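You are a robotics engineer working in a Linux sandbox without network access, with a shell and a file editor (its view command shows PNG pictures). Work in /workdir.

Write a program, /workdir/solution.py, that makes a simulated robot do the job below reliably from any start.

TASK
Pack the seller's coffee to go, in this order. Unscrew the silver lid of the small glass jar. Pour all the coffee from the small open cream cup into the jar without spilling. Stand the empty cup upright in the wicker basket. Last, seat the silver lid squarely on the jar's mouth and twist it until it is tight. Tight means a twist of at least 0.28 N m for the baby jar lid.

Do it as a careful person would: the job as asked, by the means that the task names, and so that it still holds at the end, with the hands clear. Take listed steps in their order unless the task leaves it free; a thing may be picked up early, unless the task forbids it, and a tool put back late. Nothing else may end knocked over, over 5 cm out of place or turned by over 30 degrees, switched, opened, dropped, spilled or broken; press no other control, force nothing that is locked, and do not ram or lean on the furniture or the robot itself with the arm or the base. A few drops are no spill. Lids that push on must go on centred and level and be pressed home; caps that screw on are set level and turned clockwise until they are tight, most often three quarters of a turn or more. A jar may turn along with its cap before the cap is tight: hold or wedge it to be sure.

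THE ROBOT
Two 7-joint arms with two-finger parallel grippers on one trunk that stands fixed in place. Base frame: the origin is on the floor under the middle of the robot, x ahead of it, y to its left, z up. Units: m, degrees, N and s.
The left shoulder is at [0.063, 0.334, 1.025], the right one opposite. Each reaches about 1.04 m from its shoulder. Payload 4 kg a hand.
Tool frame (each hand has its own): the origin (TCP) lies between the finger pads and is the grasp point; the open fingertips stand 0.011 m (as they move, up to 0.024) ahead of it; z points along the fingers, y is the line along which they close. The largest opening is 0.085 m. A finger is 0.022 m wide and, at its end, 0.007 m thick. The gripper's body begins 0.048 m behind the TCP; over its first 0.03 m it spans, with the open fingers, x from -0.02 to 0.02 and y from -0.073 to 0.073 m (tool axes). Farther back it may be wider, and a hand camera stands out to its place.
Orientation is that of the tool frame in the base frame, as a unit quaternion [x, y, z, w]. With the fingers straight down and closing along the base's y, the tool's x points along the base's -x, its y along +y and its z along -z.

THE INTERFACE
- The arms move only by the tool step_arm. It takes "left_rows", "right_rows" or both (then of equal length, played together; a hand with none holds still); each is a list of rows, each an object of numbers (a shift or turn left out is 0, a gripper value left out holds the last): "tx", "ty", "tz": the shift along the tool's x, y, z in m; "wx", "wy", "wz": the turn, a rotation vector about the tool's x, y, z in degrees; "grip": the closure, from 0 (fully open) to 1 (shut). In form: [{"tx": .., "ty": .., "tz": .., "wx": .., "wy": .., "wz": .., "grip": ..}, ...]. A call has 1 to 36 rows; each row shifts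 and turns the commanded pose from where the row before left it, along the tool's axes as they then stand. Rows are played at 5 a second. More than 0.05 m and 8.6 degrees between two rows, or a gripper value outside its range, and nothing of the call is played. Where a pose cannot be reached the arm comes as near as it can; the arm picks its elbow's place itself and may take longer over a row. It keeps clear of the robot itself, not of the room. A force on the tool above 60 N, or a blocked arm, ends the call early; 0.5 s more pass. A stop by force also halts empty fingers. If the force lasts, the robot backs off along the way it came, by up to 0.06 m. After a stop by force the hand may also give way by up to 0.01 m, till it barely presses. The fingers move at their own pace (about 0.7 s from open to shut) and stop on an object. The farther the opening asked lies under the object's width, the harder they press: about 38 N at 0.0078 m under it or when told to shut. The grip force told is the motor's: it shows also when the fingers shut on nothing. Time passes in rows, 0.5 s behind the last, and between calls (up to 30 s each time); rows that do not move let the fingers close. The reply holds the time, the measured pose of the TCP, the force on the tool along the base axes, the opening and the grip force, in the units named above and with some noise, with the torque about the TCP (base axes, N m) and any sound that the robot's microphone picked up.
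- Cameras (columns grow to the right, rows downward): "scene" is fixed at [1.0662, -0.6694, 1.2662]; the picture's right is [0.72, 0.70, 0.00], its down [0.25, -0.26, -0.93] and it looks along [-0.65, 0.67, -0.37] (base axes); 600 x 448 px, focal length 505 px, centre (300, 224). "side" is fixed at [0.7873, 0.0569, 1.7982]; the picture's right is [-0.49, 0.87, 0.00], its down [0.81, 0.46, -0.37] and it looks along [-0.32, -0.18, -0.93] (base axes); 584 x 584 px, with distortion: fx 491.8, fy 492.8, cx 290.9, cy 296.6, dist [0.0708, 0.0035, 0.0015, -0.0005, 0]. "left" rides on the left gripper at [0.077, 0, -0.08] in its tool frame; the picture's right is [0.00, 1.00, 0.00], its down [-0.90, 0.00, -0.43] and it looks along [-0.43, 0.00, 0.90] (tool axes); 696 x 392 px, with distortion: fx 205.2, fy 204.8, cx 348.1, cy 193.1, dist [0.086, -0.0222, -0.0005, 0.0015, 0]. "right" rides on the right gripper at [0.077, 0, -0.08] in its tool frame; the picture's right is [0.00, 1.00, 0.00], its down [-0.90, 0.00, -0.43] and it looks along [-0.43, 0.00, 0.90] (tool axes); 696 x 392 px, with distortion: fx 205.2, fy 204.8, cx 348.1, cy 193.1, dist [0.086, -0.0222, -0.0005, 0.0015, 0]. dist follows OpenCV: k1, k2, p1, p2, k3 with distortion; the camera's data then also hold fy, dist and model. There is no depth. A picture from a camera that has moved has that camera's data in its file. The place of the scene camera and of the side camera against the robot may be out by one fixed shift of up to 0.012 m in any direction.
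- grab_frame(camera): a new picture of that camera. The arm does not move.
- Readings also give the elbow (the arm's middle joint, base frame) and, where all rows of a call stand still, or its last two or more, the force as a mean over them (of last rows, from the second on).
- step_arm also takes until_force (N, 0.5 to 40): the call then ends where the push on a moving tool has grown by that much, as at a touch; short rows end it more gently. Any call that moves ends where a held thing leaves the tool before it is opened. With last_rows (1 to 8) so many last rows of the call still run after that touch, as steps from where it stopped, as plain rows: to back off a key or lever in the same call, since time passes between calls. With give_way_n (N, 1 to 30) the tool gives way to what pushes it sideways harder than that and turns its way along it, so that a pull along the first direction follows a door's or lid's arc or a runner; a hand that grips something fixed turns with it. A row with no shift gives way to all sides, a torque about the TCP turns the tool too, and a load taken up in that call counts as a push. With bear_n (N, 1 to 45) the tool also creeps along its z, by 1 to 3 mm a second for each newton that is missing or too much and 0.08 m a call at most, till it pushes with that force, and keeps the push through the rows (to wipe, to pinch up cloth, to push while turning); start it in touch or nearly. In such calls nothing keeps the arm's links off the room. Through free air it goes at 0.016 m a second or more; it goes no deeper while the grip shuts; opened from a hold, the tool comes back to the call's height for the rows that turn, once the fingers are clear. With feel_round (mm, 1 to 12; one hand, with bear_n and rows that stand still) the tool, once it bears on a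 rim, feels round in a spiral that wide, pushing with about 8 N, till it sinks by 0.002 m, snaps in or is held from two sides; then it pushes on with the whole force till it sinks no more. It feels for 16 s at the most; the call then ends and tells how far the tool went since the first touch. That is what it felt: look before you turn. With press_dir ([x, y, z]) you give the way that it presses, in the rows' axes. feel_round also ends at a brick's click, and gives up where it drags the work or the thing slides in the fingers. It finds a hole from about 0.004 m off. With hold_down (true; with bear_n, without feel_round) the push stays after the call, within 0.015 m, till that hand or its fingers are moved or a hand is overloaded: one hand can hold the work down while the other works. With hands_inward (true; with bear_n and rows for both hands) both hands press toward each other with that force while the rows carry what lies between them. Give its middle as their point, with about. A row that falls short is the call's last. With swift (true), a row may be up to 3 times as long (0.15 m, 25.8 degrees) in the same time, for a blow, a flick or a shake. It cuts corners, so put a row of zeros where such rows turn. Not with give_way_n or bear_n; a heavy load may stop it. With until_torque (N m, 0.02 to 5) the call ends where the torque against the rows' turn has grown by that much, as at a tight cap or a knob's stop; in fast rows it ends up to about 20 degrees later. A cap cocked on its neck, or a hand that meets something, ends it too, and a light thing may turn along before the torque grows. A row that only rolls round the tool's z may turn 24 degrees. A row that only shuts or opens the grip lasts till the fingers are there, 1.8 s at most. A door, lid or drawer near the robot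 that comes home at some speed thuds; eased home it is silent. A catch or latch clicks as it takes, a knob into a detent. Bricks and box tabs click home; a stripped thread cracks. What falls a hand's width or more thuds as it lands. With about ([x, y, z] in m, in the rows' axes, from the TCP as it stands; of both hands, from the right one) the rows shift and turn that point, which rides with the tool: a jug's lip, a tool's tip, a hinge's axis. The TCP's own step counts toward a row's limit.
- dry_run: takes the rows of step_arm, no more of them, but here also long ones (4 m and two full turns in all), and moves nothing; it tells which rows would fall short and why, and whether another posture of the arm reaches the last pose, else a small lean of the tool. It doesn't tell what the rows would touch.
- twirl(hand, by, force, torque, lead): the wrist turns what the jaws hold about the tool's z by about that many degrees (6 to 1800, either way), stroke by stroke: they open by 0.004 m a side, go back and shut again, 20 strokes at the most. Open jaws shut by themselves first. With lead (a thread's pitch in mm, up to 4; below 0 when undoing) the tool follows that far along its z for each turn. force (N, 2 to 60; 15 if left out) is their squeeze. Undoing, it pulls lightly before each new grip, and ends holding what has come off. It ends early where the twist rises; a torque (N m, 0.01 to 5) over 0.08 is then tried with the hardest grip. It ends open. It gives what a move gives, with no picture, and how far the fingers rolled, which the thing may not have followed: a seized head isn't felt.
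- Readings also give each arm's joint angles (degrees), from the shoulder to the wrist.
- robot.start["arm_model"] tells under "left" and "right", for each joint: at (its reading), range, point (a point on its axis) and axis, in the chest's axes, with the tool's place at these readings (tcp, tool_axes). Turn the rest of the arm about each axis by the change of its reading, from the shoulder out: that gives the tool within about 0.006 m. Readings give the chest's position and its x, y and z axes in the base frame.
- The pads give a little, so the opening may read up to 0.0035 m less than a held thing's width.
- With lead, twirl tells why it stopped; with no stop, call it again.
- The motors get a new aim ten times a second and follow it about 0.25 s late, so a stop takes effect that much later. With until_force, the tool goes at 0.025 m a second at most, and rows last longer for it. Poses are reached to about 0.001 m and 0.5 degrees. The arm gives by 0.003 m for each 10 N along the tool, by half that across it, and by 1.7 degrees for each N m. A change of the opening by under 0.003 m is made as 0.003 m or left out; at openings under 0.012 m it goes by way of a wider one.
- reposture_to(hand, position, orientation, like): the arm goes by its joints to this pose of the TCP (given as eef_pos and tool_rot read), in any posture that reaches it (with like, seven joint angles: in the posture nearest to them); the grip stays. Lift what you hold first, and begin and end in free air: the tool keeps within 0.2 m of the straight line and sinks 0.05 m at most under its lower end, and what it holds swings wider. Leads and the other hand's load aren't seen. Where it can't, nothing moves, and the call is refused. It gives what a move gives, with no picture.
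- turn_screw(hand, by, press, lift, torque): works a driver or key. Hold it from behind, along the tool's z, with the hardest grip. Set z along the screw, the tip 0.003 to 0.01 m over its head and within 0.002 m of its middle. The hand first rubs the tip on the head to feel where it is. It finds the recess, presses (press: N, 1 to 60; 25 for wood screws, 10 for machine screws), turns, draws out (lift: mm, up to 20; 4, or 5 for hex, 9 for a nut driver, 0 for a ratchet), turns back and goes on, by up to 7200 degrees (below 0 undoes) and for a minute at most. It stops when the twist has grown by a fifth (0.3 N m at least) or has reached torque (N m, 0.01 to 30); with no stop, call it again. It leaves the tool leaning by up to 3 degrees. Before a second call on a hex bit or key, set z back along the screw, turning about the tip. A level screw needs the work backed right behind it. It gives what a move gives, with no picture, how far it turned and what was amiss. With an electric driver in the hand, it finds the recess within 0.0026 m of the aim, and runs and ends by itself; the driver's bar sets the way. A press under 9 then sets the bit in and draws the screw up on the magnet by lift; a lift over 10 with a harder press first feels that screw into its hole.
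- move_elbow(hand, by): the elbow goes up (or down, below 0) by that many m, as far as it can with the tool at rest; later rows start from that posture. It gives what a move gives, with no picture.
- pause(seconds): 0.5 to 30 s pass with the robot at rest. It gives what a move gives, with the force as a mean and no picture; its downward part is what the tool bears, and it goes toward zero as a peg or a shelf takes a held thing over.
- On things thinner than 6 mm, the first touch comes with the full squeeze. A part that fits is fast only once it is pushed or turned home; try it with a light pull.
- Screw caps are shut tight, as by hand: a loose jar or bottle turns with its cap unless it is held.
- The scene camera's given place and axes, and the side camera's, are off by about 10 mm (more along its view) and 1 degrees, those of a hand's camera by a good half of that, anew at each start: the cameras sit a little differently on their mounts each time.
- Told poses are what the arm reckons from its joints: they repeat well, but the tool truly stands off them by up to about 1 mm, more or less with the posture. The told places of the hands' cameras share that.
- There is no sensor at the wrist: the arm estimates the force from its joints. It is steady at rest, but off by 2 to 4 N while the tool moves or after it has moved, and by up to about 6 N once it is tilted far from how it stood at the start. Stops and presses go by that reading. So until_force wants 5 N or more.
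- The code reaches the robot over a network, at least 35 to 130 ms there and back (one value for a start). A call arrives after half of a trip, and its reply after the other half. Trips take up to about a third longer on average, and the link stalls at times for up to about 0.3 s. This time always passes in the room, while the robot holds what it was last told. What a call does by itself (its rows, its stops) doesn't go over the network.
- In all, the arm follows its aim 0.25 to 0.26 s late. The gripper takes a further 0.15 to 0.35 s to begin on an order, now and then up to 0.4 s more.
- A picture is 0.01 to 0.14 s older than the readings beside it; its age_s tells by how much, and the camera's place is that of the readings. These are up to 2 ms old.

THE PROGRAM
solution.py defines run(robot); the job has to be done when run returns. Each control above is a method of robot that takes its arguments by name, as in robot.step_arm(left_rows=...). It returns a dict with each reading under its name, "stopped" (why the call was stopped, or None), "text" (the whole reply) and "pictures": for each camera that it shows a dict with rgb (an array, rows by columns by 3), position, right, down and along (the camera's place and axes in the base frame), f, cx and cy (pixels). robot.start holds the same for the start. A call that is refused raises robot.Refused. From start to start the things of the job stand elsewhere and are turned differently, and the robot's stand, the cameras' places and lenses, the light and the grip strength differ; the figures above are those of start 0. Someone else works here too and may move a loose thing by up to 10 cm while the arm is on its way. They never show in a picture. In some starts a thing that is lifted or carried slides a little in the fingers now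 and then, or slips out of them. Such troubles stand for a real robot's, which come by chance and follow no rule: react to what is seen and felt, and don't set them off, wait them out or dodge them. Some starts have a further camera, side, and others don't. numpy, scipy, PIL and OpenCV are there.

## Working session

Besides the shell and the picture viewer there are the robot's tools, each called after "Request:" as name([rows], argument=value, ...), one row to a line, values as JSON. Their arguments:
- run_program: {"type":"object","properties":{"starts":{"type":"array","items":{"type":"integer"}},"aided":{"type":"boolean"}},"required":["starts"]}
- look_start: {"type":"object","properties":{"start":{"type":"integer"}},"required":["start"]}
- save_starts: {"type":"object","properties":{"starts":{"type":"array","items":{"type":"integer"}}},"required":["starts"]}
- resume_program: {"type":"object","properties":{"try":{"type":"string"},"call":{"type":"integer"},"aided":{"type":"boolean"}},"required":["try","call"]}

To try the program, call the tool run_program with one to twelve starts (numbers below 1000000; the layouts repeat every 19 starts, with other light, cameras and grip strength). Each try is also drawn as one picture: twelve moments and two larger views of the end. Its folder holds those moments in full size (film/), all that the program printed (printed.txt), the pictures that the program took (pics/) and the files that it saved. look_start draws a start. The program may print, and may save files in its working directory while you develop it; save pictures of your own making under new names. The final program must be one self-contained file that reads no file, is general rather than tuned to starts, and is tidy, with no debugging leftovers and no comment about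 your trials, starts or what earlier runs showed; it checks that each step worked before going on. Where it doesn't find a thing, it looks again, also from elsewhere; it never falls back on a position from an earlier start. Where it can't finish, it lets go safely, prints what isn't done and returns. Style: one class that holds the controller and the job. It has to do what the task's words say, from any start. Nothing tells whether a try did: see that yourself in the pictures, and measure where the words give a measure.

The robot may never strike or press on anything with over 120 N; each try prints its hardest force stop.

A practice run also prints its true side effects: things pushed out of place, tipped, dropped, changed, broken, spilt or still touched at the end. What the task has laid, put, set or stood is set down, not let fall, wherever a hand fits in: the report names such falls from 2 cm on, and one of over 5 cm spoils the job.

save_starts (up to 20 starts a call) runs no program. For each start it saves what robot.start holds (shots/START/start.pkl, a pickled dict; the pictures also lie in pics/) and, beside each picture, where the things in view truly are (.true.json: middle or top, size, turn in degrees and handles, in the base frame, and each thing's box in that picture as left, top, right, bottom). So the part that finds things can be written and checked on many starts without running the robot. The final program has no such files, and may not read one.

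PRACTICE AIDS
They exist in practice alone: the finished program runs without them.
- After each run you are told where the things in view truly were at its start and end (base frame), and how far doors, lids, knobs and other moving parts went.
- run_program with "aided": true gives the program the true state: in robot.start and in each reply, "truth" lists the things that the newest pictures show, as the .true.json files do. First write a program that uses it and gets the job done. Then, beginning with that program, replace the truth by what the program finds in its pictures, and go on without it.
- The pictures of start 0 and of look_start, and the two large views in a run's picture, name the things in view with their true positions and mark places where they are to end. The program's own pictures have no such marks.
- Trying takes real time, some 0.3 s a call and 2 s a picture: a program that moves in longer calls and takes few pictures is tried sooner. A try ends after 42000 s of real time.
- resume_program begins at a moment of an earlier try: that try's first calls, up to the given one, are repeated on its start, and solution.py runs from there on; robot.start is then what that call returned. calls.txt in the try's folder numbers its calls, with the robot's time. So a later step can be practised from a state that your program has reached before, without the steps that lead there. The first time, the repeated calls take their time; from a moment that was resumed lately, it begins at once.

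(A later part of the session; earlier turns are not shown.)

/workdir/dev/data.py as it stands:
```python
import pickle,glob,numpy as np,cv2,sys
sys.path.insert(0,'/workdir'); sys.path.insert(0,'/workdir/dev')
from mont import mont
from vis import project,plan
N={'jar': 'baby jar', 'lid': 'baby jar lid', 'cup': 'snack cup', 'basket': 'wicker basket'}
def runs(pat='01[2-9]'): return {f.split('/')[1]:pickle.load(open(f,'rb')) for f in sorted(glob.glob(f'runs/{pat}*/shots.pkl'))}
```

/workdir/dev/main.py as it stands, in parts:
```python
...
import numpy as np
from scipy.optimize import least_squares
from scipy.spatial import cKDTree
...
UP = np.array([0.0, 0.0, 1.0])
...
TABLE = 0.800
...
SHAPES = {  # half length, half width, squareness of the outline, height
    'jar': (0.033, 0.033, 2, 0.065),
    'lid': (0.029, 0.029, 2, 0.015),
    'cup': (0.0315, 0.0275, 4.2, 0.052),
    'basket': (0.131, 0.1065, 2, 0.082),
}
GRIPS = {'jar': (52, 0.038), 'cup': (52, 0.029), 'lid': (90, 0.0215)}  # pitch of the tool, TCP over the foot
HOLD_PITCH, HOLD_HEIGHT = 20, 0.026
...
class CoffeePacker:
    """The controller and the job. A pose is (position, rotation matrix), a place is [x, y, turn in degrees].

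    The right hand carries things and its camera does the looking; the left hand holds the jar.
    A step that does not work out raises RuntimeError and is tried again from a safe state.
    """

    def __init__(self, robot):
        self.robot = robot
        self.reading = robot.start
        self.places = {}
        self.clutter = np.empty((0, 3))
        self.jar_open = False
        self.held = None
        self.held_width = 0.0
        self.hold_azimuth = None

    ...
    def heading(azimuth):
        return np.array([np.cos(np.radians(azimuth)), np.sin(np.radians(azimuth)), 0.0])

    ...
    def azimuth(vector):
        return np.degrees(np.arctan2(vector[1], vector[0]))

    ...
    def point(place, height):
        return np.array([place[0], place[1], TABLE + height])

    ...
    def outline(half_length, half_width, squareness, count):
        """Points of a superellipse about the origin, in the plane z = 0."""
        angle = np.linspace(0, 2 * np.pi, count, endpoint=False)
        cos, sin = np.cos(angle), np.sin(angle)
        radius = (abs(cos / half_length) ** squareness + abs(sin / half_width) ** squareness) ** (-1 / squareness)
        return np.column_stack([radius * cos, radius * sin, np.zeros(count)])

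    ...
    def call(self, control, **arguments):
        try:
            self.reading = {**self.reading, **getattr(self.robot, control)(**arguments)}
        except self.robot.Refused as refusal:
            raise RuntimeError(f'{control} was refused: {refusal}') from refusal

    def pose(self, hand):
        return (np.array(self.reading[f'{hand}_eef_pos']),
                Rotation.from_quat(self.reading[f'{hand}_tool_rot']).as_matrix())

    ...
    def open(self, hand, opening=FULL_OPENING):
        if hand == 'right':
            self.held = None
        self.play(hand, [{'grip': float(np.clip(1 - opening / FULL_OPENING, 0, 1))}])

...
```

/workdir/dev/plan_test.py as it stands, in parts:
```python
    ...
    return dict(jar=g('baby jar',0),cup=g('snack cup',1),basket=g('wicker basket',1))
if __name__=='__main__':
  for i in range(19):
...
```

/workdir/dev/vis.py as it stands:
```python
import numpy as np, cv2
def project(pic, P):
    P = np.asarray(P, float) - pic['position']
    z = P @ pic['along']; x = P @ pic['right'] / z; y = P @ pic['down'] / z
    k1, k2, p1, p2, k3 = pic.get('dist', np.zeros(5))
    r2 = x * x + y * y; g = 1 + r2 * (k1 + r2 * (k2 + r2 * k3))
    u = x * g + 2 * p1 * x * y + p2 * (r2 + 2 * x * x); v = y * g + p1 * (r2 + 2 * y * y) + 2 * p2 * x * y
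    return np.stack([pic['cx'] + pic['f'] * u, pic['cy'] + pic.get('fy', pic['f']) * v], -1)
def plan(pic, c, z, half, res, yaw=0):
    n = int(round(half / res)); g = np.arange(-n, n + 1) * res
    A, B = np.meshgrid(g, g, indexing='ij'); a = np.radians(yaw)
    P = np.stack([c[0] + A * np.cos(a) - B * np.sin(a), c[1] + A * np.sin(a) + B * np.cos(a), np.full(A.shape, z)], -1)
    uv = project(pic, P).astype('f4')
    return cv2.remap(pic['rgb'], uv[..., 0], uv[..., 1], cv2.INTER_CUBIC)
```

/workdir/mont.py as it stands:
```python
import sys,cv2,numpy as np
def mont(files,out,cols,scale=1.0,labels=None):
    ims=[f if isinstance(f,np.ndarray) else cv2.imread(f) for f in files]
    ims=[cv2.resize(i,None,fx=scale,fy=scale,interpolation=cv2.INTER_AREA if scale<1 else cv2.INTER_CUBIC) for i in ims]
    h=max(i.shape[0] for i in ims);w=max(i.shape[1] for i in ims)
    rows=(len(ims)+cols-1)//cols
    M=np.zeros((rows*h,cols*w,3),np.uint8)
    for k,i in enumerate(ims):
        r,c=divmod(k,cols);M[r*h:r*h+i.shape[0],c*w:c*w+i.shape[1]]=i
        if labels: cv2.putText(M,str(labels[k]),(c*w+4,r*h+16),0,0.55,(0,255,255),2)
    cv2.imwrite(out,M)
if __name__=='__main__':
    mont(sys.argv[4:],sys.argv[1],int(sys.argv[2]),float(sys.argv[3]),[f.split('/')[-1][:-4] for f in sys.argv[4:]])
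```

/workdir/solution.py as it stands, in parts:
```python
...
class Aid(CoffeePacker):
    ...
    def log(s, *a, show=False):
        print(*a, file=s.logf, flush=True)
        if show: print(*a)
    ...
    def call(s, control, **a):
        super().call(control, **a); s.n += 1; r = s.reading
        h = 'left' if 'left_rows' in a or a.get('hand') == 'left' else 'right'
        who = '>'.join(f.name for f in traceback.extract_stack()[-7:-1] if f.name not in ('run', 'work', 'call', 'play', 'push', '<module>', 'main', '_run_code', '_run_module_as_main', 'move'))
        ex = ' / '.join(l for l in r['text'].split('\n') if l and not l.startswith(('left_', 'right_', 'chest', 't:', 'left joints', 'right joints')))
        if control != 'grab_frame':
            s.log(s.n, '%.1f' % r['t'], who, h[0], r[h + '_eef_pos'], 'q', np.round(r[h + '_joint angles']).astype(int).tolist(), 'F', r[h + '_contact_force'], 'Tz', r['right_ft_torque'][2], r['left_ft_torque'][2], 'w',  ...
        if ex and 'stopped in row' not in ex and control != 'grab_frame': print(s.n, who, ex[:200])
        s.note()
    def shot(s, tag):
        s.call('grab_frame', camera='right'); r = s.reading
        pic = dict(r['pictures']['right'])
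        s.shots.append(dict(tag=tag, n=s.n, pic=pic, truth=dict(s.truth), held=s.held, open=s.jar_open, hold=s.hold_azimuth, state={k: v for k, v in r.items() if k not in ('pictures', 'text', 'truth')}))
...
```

View /workdir/v/m.png

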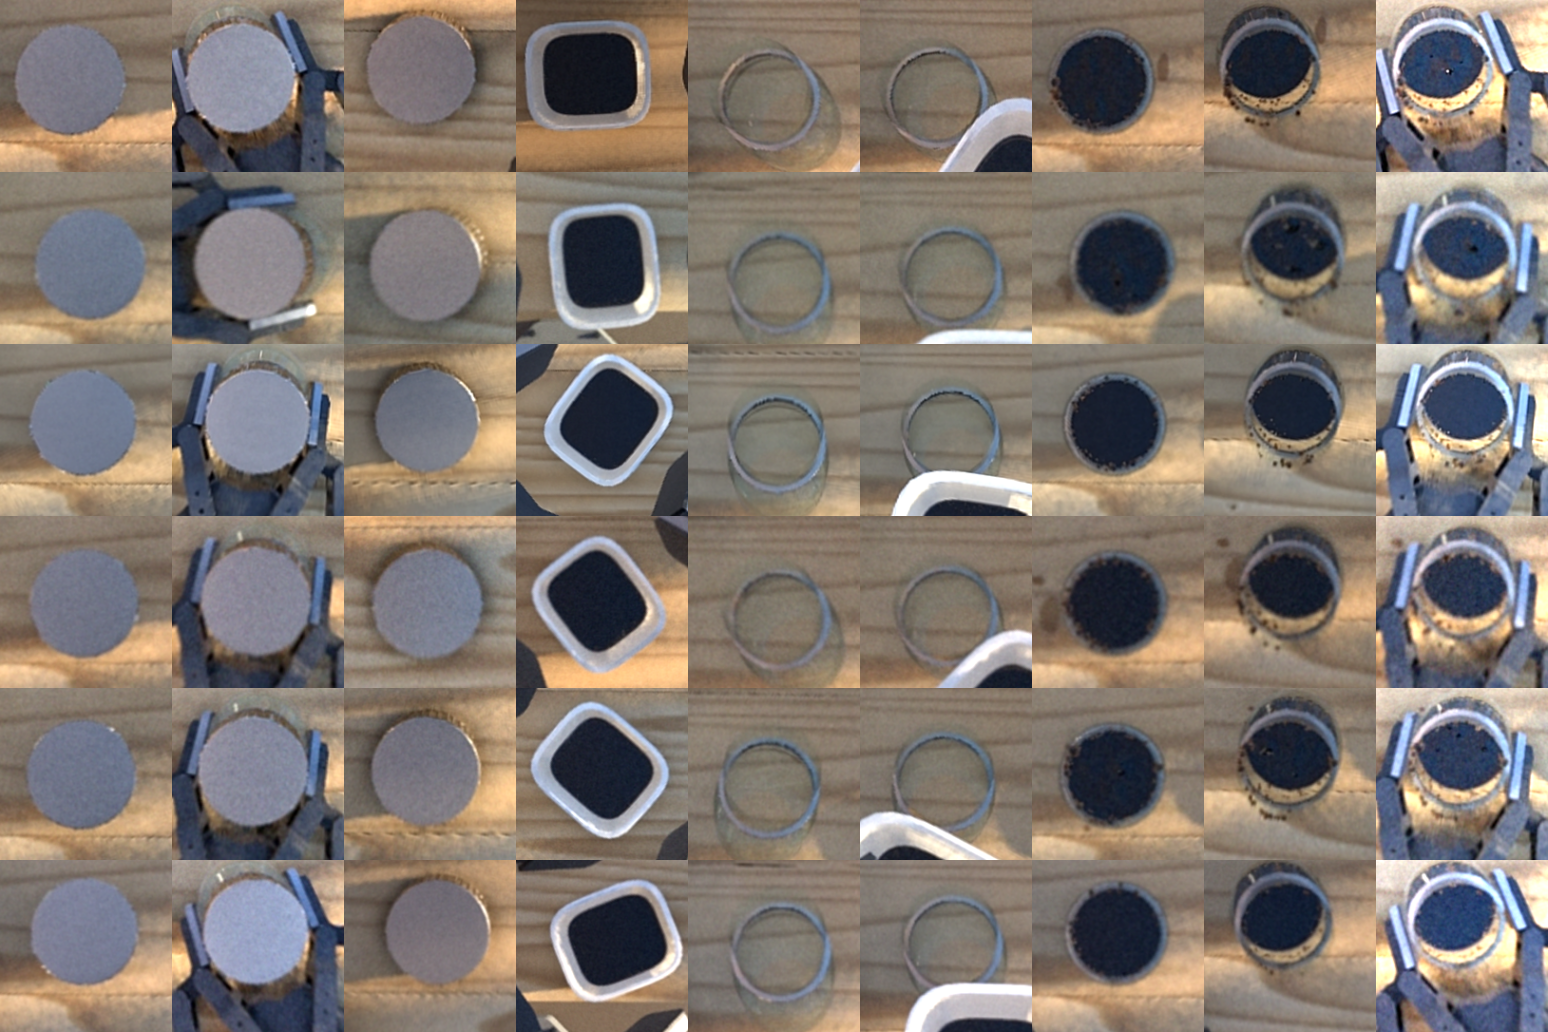

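```bash
cd /workdir; cat > dev/vision_part.py <<'E'
    # ------------------------------------------------------------------ seeing

    def snap(self):
        """A new picture from the right hand."""
        self.call('grab_frame', camera='right')
        return self.prepare(self.reading['pictures']['right'])

    @staticmethod
    def prepare(shot):
        picture = dict(shot)
        picture['log'] = np.log(cv2.GaussianBlur(shot['rgb'].astype(np.float32), (0, 0), 0.7) + 12)
        picture['shades'] = {look: picture['log'] @ np.float32(mix) for look, (_, mix) in LOOKS.items()}
        picture['axes'] = np.column_stack([shot['right'], shot['down'], shot['along']])
        return picture

    def pixels(self, picture, points, mount=None):
        """Where points fall in a picture (NaN far outside it), the error of the camera's mount taken out."""
        mount = self.mount if mount is None else mount
        seen = ((points - picture['position']) @ picture['axes'] - mount[:3]) @ self.turn(mount[3:], 1)
        depth = np.maximum(seen[..., 2], 1e-6)
        x, y = seen[..., 0] / depth, seen[..., 1] / depth
        square = x * x + y * y
        square = np.where(square < 3.6, square, np.nan)
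        k1, k2, p1, p2, k3 = picture['dist']
        gain = 1 + square * (k1 + square * (k2 + square * k3))
        return np.stack([picture['cx'] + picture['f'] * (x * gain + 2 * p1 * x * y + p2 * (square + 2 * x * x)),
                         picture['cy'] + picture['fy'] * (y * gain + 2 * p2 * x * y + p1 * (square + 2 * y * y))], -1)

    def sample(self, picture, layer, points):
        where = np.nan_to_num(self.pixels(picture, points), nan=-9)
        return map_coordinates(layer, [where[..., 1], where[..., 0]], order=1, cval=np.nan)

    def rim(self, look, count):
        """Points of an outline that is looked for, and their outward normals."""
        points = self.outline(*LOOKS[look][0], count)
        normals = np.cross(np.roll(points, -1, 0) - np.roll(points, 1, 0), UP)
        return points, normals / np.linalg.norm(normals, axis=1, keepdims=True)

    def contrast(self, picture, look, points, normals, gap):
        """How much the picture shows the edge of a look at these points; 1 is a clear edge."""
        shade = picture['shades'][look]
        if look == 'mouth':
            gap = max(gap, 0.0028)
        inside, outside = (self.sample(picture, shade, points + side * gap * normals) for side in (-1, 1))
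        if look == 'mouth':
            middle = self.sample(picture, shade, points)
            return np.nan_to_num(middle - 0.7 * np.maximum(inside, outside) - 0.3 * np.minimum(inside, outside))
        return np.nan_to_num(inside - outside)

    def match(self, picture, look, centres, rotation, gap):
        """The share of an outline that the picture shows, for each of many centres."""
        points, normals = (part @ rotation.T for part in self.rim(look, 40))
        contrast = self.contrast(picture, look, centres[:, None] + points, normals, gap)
        return np.clip(contrast, -0.3, 1).mean(axis=1)

    def edges(self, picture, look, centre, rotation, reach=3.0):
        """Finds the outline within some pixels of where it is thought to be.

        Returns a function that tells, for a pose of the outline and a mount, how many pixels each edge point is off.
        """
        rim, rim_normals = self.rim(look, 120)
        points, normals = centre + rim @ rotation.T, rim_normals @ rotation.T
        pixel = np.linalg.norm(centre - picture['position']) / picture['f']
        offsets = np.linspace(-reach, reach, 25)
        trials = points[:, None] + normals[:, None] * offsets[:, None] * pixel
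        contrast = self.contrast(picture, look, trials, normals[:, None], 1.1 * pixel)
        best = np.argmax(contrast * np.exp(-(offsets / (1.5 * reach)) ** 2), axis=1)
        weight = np.clip(contrast[np.arange(len(rim)), best], 0, 1) * (abs(offsets[best]) < reach)
        found = self.pixels(picture, trials[np.arange(len(rim)), best])
        across = self.pixels(picture, points + np.cross(normals, rotation[:, 2]) * pixel) - self.pixels(picture, points)
        across = across[:, ::-1] * [-1, 1] / np.linalg.norm(across, axis=1, keepdims=True)

        def misfit(centre, rotation, mount=None, swell=0.0):
            off = ((self.pixels(picture, centre + rim @ rotation.T, mount) - found) * across).sum(axis=1)
            return np.nan_to_num(weight * (off + swell))
        return misfit

    def fit_pose(self, picture, look, centre, rotation, freedom):
        """Moves an outline onto its edges; freedom says how far (m, degrees) it may be off along and about its axes."""
        def moved(change):
            return centre + rotation @ (change[:3] * freedom[:3]), rotation @ self.turn(change[3:6] * freedom[3:], 1)

        for reach in (4.0, 2.0):
            misfit = self.edges(picture, look, centre, rotation, reach)
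            fit = least_squares(lambda change: np.r_[misfit(*moved(change), swell=0.3 * change[6]), 0.4 * change],
                                np.zeros(7), loss='cauchy', f_scale=0.5, diff_step=None)
            centre, rotation = moved(fit.x)
        return centre, rotation

    def inside_fits(self, picture, look, centres):
        """Whether the colour in the middle of each trial place suits the thing."""
        pixel_wood = np.median(picture['log'][:180:4, ::4].reshape(-1, 3), axis=0)
        spots = centres[:, None] + np.vstack([np.zeros(3), self.outline(0.012, 0.012, 2, 4)])
        red, green, blue = (self.sample(picture, picture['log'][..., k], spots) - pixel_wood[k] for k in range(3))
        if look == 'lid':
            return ((blue - red > 0.05) & (blue > -0.5) & (abs(2 * green - red - blue) < 0.4)).all(axis=1)
        if look == 'cup' and self.cup_full:
            return (red < -0.6).any(axis=1)
        if look == 'basket':
            return ~(blue > -0.15).any(axis=1)
        return np.ones(len(centres), bool)

    def search(self, picture, look, height, place, span, turns=None):
        """The best match of a level outline at a height within a span round a place: (score, place)."""
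        step = 0.008 if look == 'basket' else 0.0015 if look == 'mouth' or span < 0.03 else 0.0025
        steps = np.arange(-int(span / step), int(span / step) + 1) * step
        centres = self.point(place, height) + np.stack(np.meshgrid(steps, steps, [0]), -1).reshape(-1, 3)
        centres = centres[self.inside_fits(picture, look, centres)]
        if len(centres) == 0:
            return 0.0, place
        if turns is None:
            turns = [0] if look in ('lid', 'mouth') else np.arange(0, 180, 7.5)
        gap = max(0.8 * step, 1.4 * (picture['position'][2] - TABLE - height) / picture['f'])
        scores = np.array([self.match(picture, look, centres, self.turn(UP, turn), gap) for turn in turns])
        turn, centre = np.unravel_index(scores.argmax(), scores.shape)
        freedom = np.array([0.01, 0.01, 0, 0, 0, 0 if look in ('lid', 'mouth') else 10])
        centre, rotation = self.fit_pose(picture, look, centres[centre], self.turn(UP, turns[turn]), freedom)
        return scores.max(), np.r_[centre[:2], self.azimuth(rotation[:, 0])]

    def calibrate(self, sightings):
        """Finds the error of the camera's mount from pictures of the shut jar's lid, taken from several sides."""
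        height, level = SHAPES['jar'][3], np.eye(3)
        misfits = [self.edges(picture, 'lid', self.point(place, height), level) for picture, place in sightings]
        spread = np.array([0.005] * 3 + [0.5] * 3)
        guess = self.point(sightings[-1][1], height)

        def errors(x):
            centre = guess + 0.005 * np.r_[x[6:8], 0]
            return np.concatenate([misfit(centre, level, x[:6] * spread, x[8] * 0.3) for misfit in misfits]
                                  + [1.5 * x[:6], [1.5 * x[8]]])

        fit = least_squares(errors, np.zeros(9))
        fit = least_squares(errors, fit.x, loss='soft_l1', f_scale=0.7)
        return fit.x[:6] * spread, np.r_[guess[:2] + 0.005 * fit.x[6:8], 0], max(
            np.median(abs(part)) for part in np.split(fit.fun[:-7], len(misfits)))
E
python3 - <<'E'
s=open('/workdir/dev/main.py').read()
s=s.replace("from scipy.optimize","from scipy.ndimage import map_coordinates\nfrom scipy.optimize")
s=s.replace("GRIPS = {","""LOOKS = {  # the outline that is looked for, and the mix of log red, green and blue that brings its edge out
    'lid': (SHAPES['lid'][:3], (-6, 0, 8)),
    'mouth': ((0.0243, 0.0243, 2), (-8, 0, 14)),
    'cup': (SHAPES['cup'][:3], (-3, 0, 6)),
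    'basket': (SHAPES['basket'][:3], (0, 0, -3.5)),
}
GRIPS = {""")
s=s.replace("        self.jar_open = False\n        self.held = None","        self.mount = np.zeros(6)\n        self.jar_open = False\n        self.cup_full = True\n        self.held = None",1)
open('/workdir/dev/main.py','w').write(s)
E
cat > dev/build.py <<'E'
import sys
s=open('/workdir/dev/main.py').read().replace('    #VISION\n',open('/workdir/dev/vision_part.py').read())
if len(sys.argv)>1 and __name__=='__main__': open('/workdir/solution.py','w').write(s+''.join(open('/workdir/dev/%s.py'%a).read() for a in sys.argv[1:] if a!='final'))
E
cat > dev/vt1.py <<'E'
exec(open('dev/data.py').read())
from build import s as SRC
exec(SRC)
import time,json
class Rb: start={}
M={}
R=runs('01[0234]')
for k,S in R.items():
    a=CoffeePacker(Rb); sight=[]; sc=[]
    tj=np.array(S[3]['truth']['baby jar']['centre'])
    for s in S[:3]+S[3:7]:
        if s['tag'] in('c','fail'): continue
        p=a.prepare(s['pic'])
        score,pl=a.search(p,'lid',0.065,np.r_[p['position'][:2],0],0.36 if s['tag'][0]=='s' else .15); sc.append((round(float(score),2),int(np.linalg.norm(pl[:2]-tj[:2])*1e3)))
        if sc[-1][1]<20: sight.append((p,pl))
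    m,pl,res=a.calibrate(sight); M[k]=m.tolist()
    print(k[:11],' '.join('%.2f/%d'%x for x in sc),'| m',np.round(m[:3]*1e3,1),np.round(m[3:],1),'err',np.round((pl[:2]-tj[:2])*1e3,1),'%.2f'%res)
json.dump(M,open('dev/mounts.json','w'))
E
time python3 dev/vt1.py
```

```text
010_start19 0.94/3 1.00/2 1.00/5 1.00/0 0.97/2 1.00/1 | m [-0.5 -1.1  4.9] [ 0.1 -0.1  0.2] err [-0.2  0.9] 0.37
010_start20 0.86/14 1.00/4 1.00/6 0.97/1 0.53/1 0.63/1 | m [ -0.4   0.7 -14.1] [-0.1 -0.3  0.2] err [-0.5 -0.3] 0.29
010_start21 0.91/8 1.00/3 1.00/8 1.00/1 0.92/2 0.88/3 | m [-1.6 -1.8 11.2] [ 0.1  0.3 -0.1] err [-1.   0.5] 0.44
010_start22 0.80/8 0.98/6 1.00/3 1.00/5 0.84/5 0.91/5 | m [-6.2  0.6 -3.6] [-0.1  0.2 -0.2] err [ 0.1 -0.2] 0.26
010_start23 0.96/8 1.00/6 1.00/7 1.00/3 0.89/5 0.93/4 | m [ 0.4  2.  -1.8] [-0.4 -0.7 -0.1] err [-0.3 -1. ] 0.32
010_start24 0.81/5 1.00/1 1.00/4 1.00/4 0.90/3 0.99/3 | m [-1.  -6.7  2.8] [-0.9  0.1  0.9] err [ 0.7 -0.2] 0.29
010_start25 0.80/4 1.00/3 1.00/11 1.00/5 0.94/4 1.00/5 | m [-3.3 -2.3  7.1] [-0.1 -0.2 -0.4] err [ 0.2 -0.8] 0.31
010_start26 0.82/7 1.00/7 1.00/8 1.00/7 0.79/5 0.89/6 | m [-1.5  5.4 -4.7] [-0.4  0.4 -0. ] err [-0.6  0.7] 0.30
010_start27 0.86/4 1.00/4 1.00/12 1.00/6 0.91/3 0.99/4 | m [-2.7 -1.1  5. ] [ 0.  -0.7  0.6] err [1.3 0.3] 0.37
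010_start28 0.92/6 1.00/5 1.00/5 1.00/5 0.98/3 1.00/4 | m [2.  2.7 1.8] [-0.2  0.   0.1] err [-0.1  0.8] 0.32
012_start38 0.93/5 1.00/1 1.00/9 1.00/2 1.00/2 1.00/2 0.95/2 | m [-1.  -3.1  8. ] [-0.3  0.  -0.5] err [ 0.3 -0. ] 0.33
013_start30 0.94/6 1.00/7 1.00/13 1.00/5 0.99/5 1.00/5 0.90/4 | m [ 4.2  1.3 -6.8] [0.5 0.3 0.3] err [-0.2  0.4] 0.34
013_start34 0.78/8 0.98/5 1.00/10 1.00/3 0.97/4 0.98/4 1.00/2 | m [ 0.3 -4.5 -9.4] [-0.1  0.5  0.3] err [-0.   0.7] 0.32
013_start39 0.84/3 1.00/3 1.00/3 1.00/6 1.00/3 1.00/5 0.99/4 | m [-0.8 -6.7 -1. ] [-0.4  0.4  0.2] err [ 1.3 -1.4] 0.28
013_start40 0.85/5 1.00/4 1.00/2 1.00/3 1.00/5 1.00/4 1.00/4 | m [ 4.  -2.9  3.4] [ 0.1 -0.1  0. ] err [1.  0.4] 0.34
013_start44 0.80/11 1.00/11 1.00/9 1.00/10 1.00/10 1.00/10 0.96/11 | m [ 3.  -9.1  2. ] [ 0.3 -0.3  0.2] err [-0.2  0.3] 0.34
013_start45 0.83/2 1.00/3 1.00/8 1.00/5 1.00/4 1.00/5 0.92/4 | m [-2.4 -4.9  4.4] [-0.1  0.3 -0.7] err [ 0.2 -0.5] 0.33
014_start46 0.90/10 1.00/9 1.00/8 1.00/7 1.00/9 1.00/9 1.00/8 | m [ 5.2  5.2 -0.2] [ 0.1  0.2 -0.4] err [1.2 1.3] 0.36
014_start49 0.94/2 1.00/3 1.00/2 1.00/3 1.00/3 1.00/3 0.98/4 | m [-1.6 -4.5 -0.5] [-0.3  0.   0. ] err [-0.   0.3] 0.30
014_start51 0.76/7 1.00/4 1.00/5 0.99/3 0.97/4 0.98/4 0.76/4 | m [ 0.3  3.  -8.1] [-0.1  0.  -0.1] err [ 1.4 -0.2] 0.40
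014_start56 0.79/1 1.00/1 1.00/1 1.00/1 1.00/0 1.00/0 0.97/0 | m [ 1.7 -0.3 -1. ] [-0.4 -0.2  0.3] err [-0.7 -0.5] 0.35
014_start58 0.85/3 1.00/3 1.00/6 1.00/2 1.00/2 1.00/2 0.93/2 | m [ 0.9  2.4 -1.5] [ 0.4  0.5 -0.2] err [ 0.  -0.1] 0.40
014_start59 0.92/9 1.00/7 1.00/6 1.00/6 1.00/7 1.00/7 0.92/7 | m [-0.6  6.5 -5.3] [-0.1 -0.1 -0.3] err [ 1.1 -0.2] 0.34
real	0m24.094s
user	0m19.926s
sys	0m4.084s
```

```bash
cd /workdir; cat >> dev/vision_part.py <<'E'

    def measure_held(self, picture, name, top, axes):
        """The held thing's top and axes in the tool frame, looked for round their last values, and the match."""
        position, rotation = self.pose('right')
        steps = np.arange(-0.012, 0.0121, 0.0015)
        slides = np.stack(np.meshgrid(steps, [-0.0015, 0, 0.0015], steps), -1).reshape(-1, 3)
        centres = position + (top + slides) @ rotation.T
        trials = [rotation @ self.turn([0, 1, 0], tilt) @ axes for tilt in (0, -5, 5, -10, 10, -15, 15, -20, 20)]
        scores = np.array([self.match(picture, name, centres, trial, 0.0011) for trial in trials])
        scores -= np.linalg.norm(slides, axis=1) + 0.002 * np.arange(len(trials))[:, None]
        tilt, slide = np.unravel_index(scores.argmax(), scores.shape)
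        freedom = np.array([0.005, 0.005, 0.005, 5, 5, 3 if name == 'cup' else 0])
        centre, turned = self.fit_pose(picture, name, centres[slide], trials[tilt], freedom)
        return rotation.T @ (centre - position), rotation.T @ turned, scores.max()
E
cat > dev/vt2.py <<'E'
exec(open('dev/data.py').read())
from build import s as SRC
exec(SRC)
import time,json,collections
class Rb: start={}
M=json.load(open('dev/mounts.json')); rng=np.random.default_rng(0)
st=collections.defaultdict(list)
for k,S in runs('01[234]').items():
    a=CoffeePacker(Rb); a.mount=np.array(M[k]); a.cup_full=True; hand=[]
    for i,s in enumerate(S):
        t=s['tag']; p=a.prepare(s['pic']); T={n:s['truth'].get(N[n]) for n in N}
        tr=lambda n:np.array([*T[n]['centre'][:2],T[n]['yaw']])
        if t=='basket': a.cup_full=False
        jobs=[]
        if t in('s0','s1','s2'): jobs=[('cup','cup',.052,t),('basket','basket',.082,t)]
        elif t=='jar': jobs=[('jar','mouth',.062,('full' if not a.cup_full else 'empty')+str(s['held'] or '')+('H' if s['hold'] is not None else ''))] if s['open'] else [('jar','lid',.065,'H' if s['hold'] is not None else '')]
        elif t=='lid': jobs=[('lid','lid',.015,'table')]
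        elif t=='cup': jobs=[('cup','cup',.052 if a.cup_full else .059,'full' if a.cup_full else 'inbasket')]
        elif t=='basket': jobs=[('basket','basket',.082,'held')]
        for n,look,h,lab in jobs:
            if T[n] is None: continue
            pl=tr(n); t0=time.time()
            sc,f=a.search(p,look,h,pl+[*rng.uniform(-.004,.004,2),0],0.024 if look=='basket' else 0.012); dt=time.time()-t0
            fs=0
            for j in range(3):
                d=a.heading(rng.uniform(0,360))*rng.uniform(0.03,0.1)*(1.5 if look=='basket' else 1); fs=max(fs,a.search(p,look,h,pl+d,0.012,turns=[pl[2]] if look in('cup','basket') else None)[0])
            dy=(f[2]-pl[2]+90)%180-90 if look in('cup','basket') else 0
            st[look+':'+lab].append((sc,np.linalg.norm(f[:2]-pl[:2])*1e3,abs(dy),fs,dt,k[4:]+'#%d'%i))
        if t=='hand':
            a.reading=s['state']; pos,R=a.pose('right'); n=s['held']
            if not hand or hand[-1][0]!=n:
                top=R.T@UP*(SHAPES[n][3]-GRIPS[n][1]); ax=R.T@a.turn(UP,T[n]['yaw'] if n=='cup' else 0)
            top,ax,sc=a.measure_held(p,n,top,ax); hand.append((n,))
            W=R@ax; c=pos+R@top-W[:,2]*SHAPES[n][3]/2
            tilt=np.degrees(np.arccos(W[2,2])); e=(c-T[n]['centre'])*1e3
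            st['hand:'+n].append((sc,np.linalg.norm(e),abs(tilt-T[n]['tilt']),0,0,k[4:]+'#%d'%i))
            if k[-2:] in('59','56') and '-v' in sys.argv: print(k,n,'%.2f'%sc,e.round(1),'tilt %.1f/%d'%(tilt,T[n]['tilt']),'up in tool',ax[:,2].round(2),'top',(top*1e3).round(1))
for k,v in st.items():
    A=np.array([x[:5] for x in v],float)
    print('%-16s n%3d score min %.2f (%s) med %.2f | err med %.1f max %.1f (%s) | ang max %.1f | false max %.2f | %.2fs'%(k,len(v),A[:,0].min(),v[A[:,0].argmin()][5],np.median(A[:,0]),np.median(A[:,1]),A[:,1].max(),v[A[:,1].argmax()][5],A[:,2].max(),A[:,3].max(),A[:,4].mean()))
E
time python3 dev/vt2.py -v
```

```text
014_start56 lid 0.72 [-2.8  0.3  4.5] tilt 12.4/0 up in tool [ 0.22  0.02 -0.98] top [-2.1  0.5  3. ]
014_start56 cup 0.93 [ -7.6  -4.2 -28.8] tilt 10.8/0 up in tool [ 0.76  0.01 -0.66] top [-7.1 -0.3  2.1]
014_start56 cup 0.41 [-13.2 -11.9  -2.6] tilt 29.9/0 up in tool [ 0.93 -0.03 -0.37] top [  5.9  -0.6 -16.7]
014_start56 cup 0.86 [-1.1 -0.1  2.9] tilt 6.8/4 up in tool [ 0.71  0.   -0.71] top [ 14.9   0.3 -17.7]
014_start56 cup 0.97 [-1.4  0.1  0.6] tilt 8.5/7 up in tool [ 0.73  0.03 -0.69] top [ 13.6   0.9 -16.1]
014_start56 cup 0.95 [-0.9  0.1  2.9] tilt 9.3/12 up in tool [ 0.74 -0.01 -0.67] top [ 15.8  -0.3 -16.8]
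014_start56 lid 0.87 [-3.1 -1.  -2.6] tilt 2.9/0 up in tool [ 0.05 -0.01 -1.  ] top [-3.8  0.3  9.8]
014_start56 lid 0.73 [-2.1 -0.4 -1.1] tilt 2.1/0 up in tool [ 0.04  0.02 -1.  ] top [-2.6 -0.1  7.7]
014_start59 lid 0.74 [-1.1 -1.4 -2.8] tilt 3.2/0 up in tool [ 0.05  0.   -1.  ] top [-0.6  0.6  9. ]
014_start59 cup 0.99 [ 1.7 -0.5 -0.7] tilt 3.7/0 up in tool [ 0.59  0.06 -0.8 ] top [ 14.    0.7 -17.1]
014_start59 cup 0.95 [  3.4  -0.9 -17.3] tilt 3.1/4 up in tool [ 0.58  0.01 -0.82] top [ 1.4  0.7 -1.2]
014_start59 cup 0.91 [  2.7  -0.2 -19.3] tilt 2.4/8 up in tool [ 0.63  0.05 -0.77] top [0.9 1.  1.2]
014_start59 cup 0.69 [  2.9   0.1 -20.6] tilt 1.5/8 up in tool [ 0.62  0.03 -0.78] top [-0.3  0.8  1.7]
014_start59 cup 0.81 [  3.4   2.8 -18.3] tilt 3.0/14 up in tool [ 0.58  0.03 -0.81] top [-0.1  0.9  0.1]
014_start59 lid 0.73 [-0.7  0.2 -2.5] tilt 4.2/0 up in tool [ 0.08  0.01 -1.  ] top [-0.6  0.2  8.4]
014_start59 lid 1.00 [ 0.3 -0.5 -1.6] tilt 2.2/0 up in tool [ 0.03  0.03 -1.  ] top [-0.3  0.6  7.4]
cup:s0           n 13 score min 0.62 (start49#0) med 0.80 | err med 0.9 max 6.5 (start39#0) | ang max 89.8 | false max 0.32 | 0.07s
basket:s0        n 12 score min 0.00 (start39#0) med 0.27 | err med 15.4 max 35.7 (start39#0) | ang max 84.4 | false max 0.51 | 0.04s
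cup:s1           n 13 score min 0.55 (start40#1) med 0.83 | err med 1.0 max 9.2 (start58#1) | ang max 88.9 | false max 0.43 | 0.06s
basket:s1        n 13 score min 0.51 (start58#1) med 0.70 | err med 3.6 max 6.0 (start56#1) | ang max 7.3 | false max 0.53 | 0.04s
cup:s2           n 13 score min 0.42 (start38#2) med 0.66 | err med 1.9 max 11.1 (start38#2) | ang max 89.7 | false max 0.36 | 0.05s
basket:s2        n 13 score min 0.72 (start56#2) med 0.82 | err med 2.8 max 5.3 (start56#2) | ang max 6.3 | false max 0.37 | 0.04s
lid:             n 17 score min 0.89 (start49#6) med 0.96 | err med 0.8 max 1.9 (start39#6) | ang max 0.0 | false max 0.26 | 0.02s
lid:H            n 57 score min 0.70 (start30#10) med 0.93 | err med 0.6 max 2.0 (start39#7) | ang max 0.0 | false max 0.32 | 0.02s
hand:lid         n 32 score min 0.49 (start30#11) med 0.73 | err med 2.6 max 7.9 (start30#11) | ang max 13.5 | false max 0.00 | 0.00s
lid:table        n 52 score min 0.80 (start45#34) med 1.00 | err med 1.0 max 2.1 (start56#26) | ang max 0.0 | false max 0.40 | 0.02s
cup:full         n 36 score min 0.66 (start39#14) med 0.86 | err med 0.9 max 2.0 (start49#15) | ang max 0.6 | false max 0.44 | 0.08s
hand:cup         n 54 score min 0.41 (start56#19) med 0.93 | err med 3.7 max 30.1 (start56#16) | ang max 29.9 | false max 0.00 | 0.00s
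mouth:emptycup   n 24 score min 0.49 (start34#21) med 0.71 | err med 7.1 max 9.8 (start56#17) | ang max 0.0 | false max 0.36 | 0.03s
basket:held      n 20 score min 0.00 (start38#22) med 0.00 | err med 3.1 max 4.4 (start58#24) | ang max 0.0 | false max 0.42 | 0.00s
mouth:full       n 20 score min 0.38 (start56#27) med 0.50 | err med 3.1 max 7.1 (start51#28) | ang max 0.0 | false max 0.37 | 0.03s
mouth:fullH      n 40 score min 0.47 (start58#29) med 0.66 | err med 6.3 max 7.3 (start51#32) | ang max 0.0 | false max 0.26 | 0.03s
cup:inbasket     n  6 score min 0.76 (start49#25) med 0.86 | err med 0.8 max 1.9 (start56#25) | ang max 0.6 | false max 0.29 | 0.08s
real	0m38.901s
user	0m38.042s
sys	0m0.922s
```

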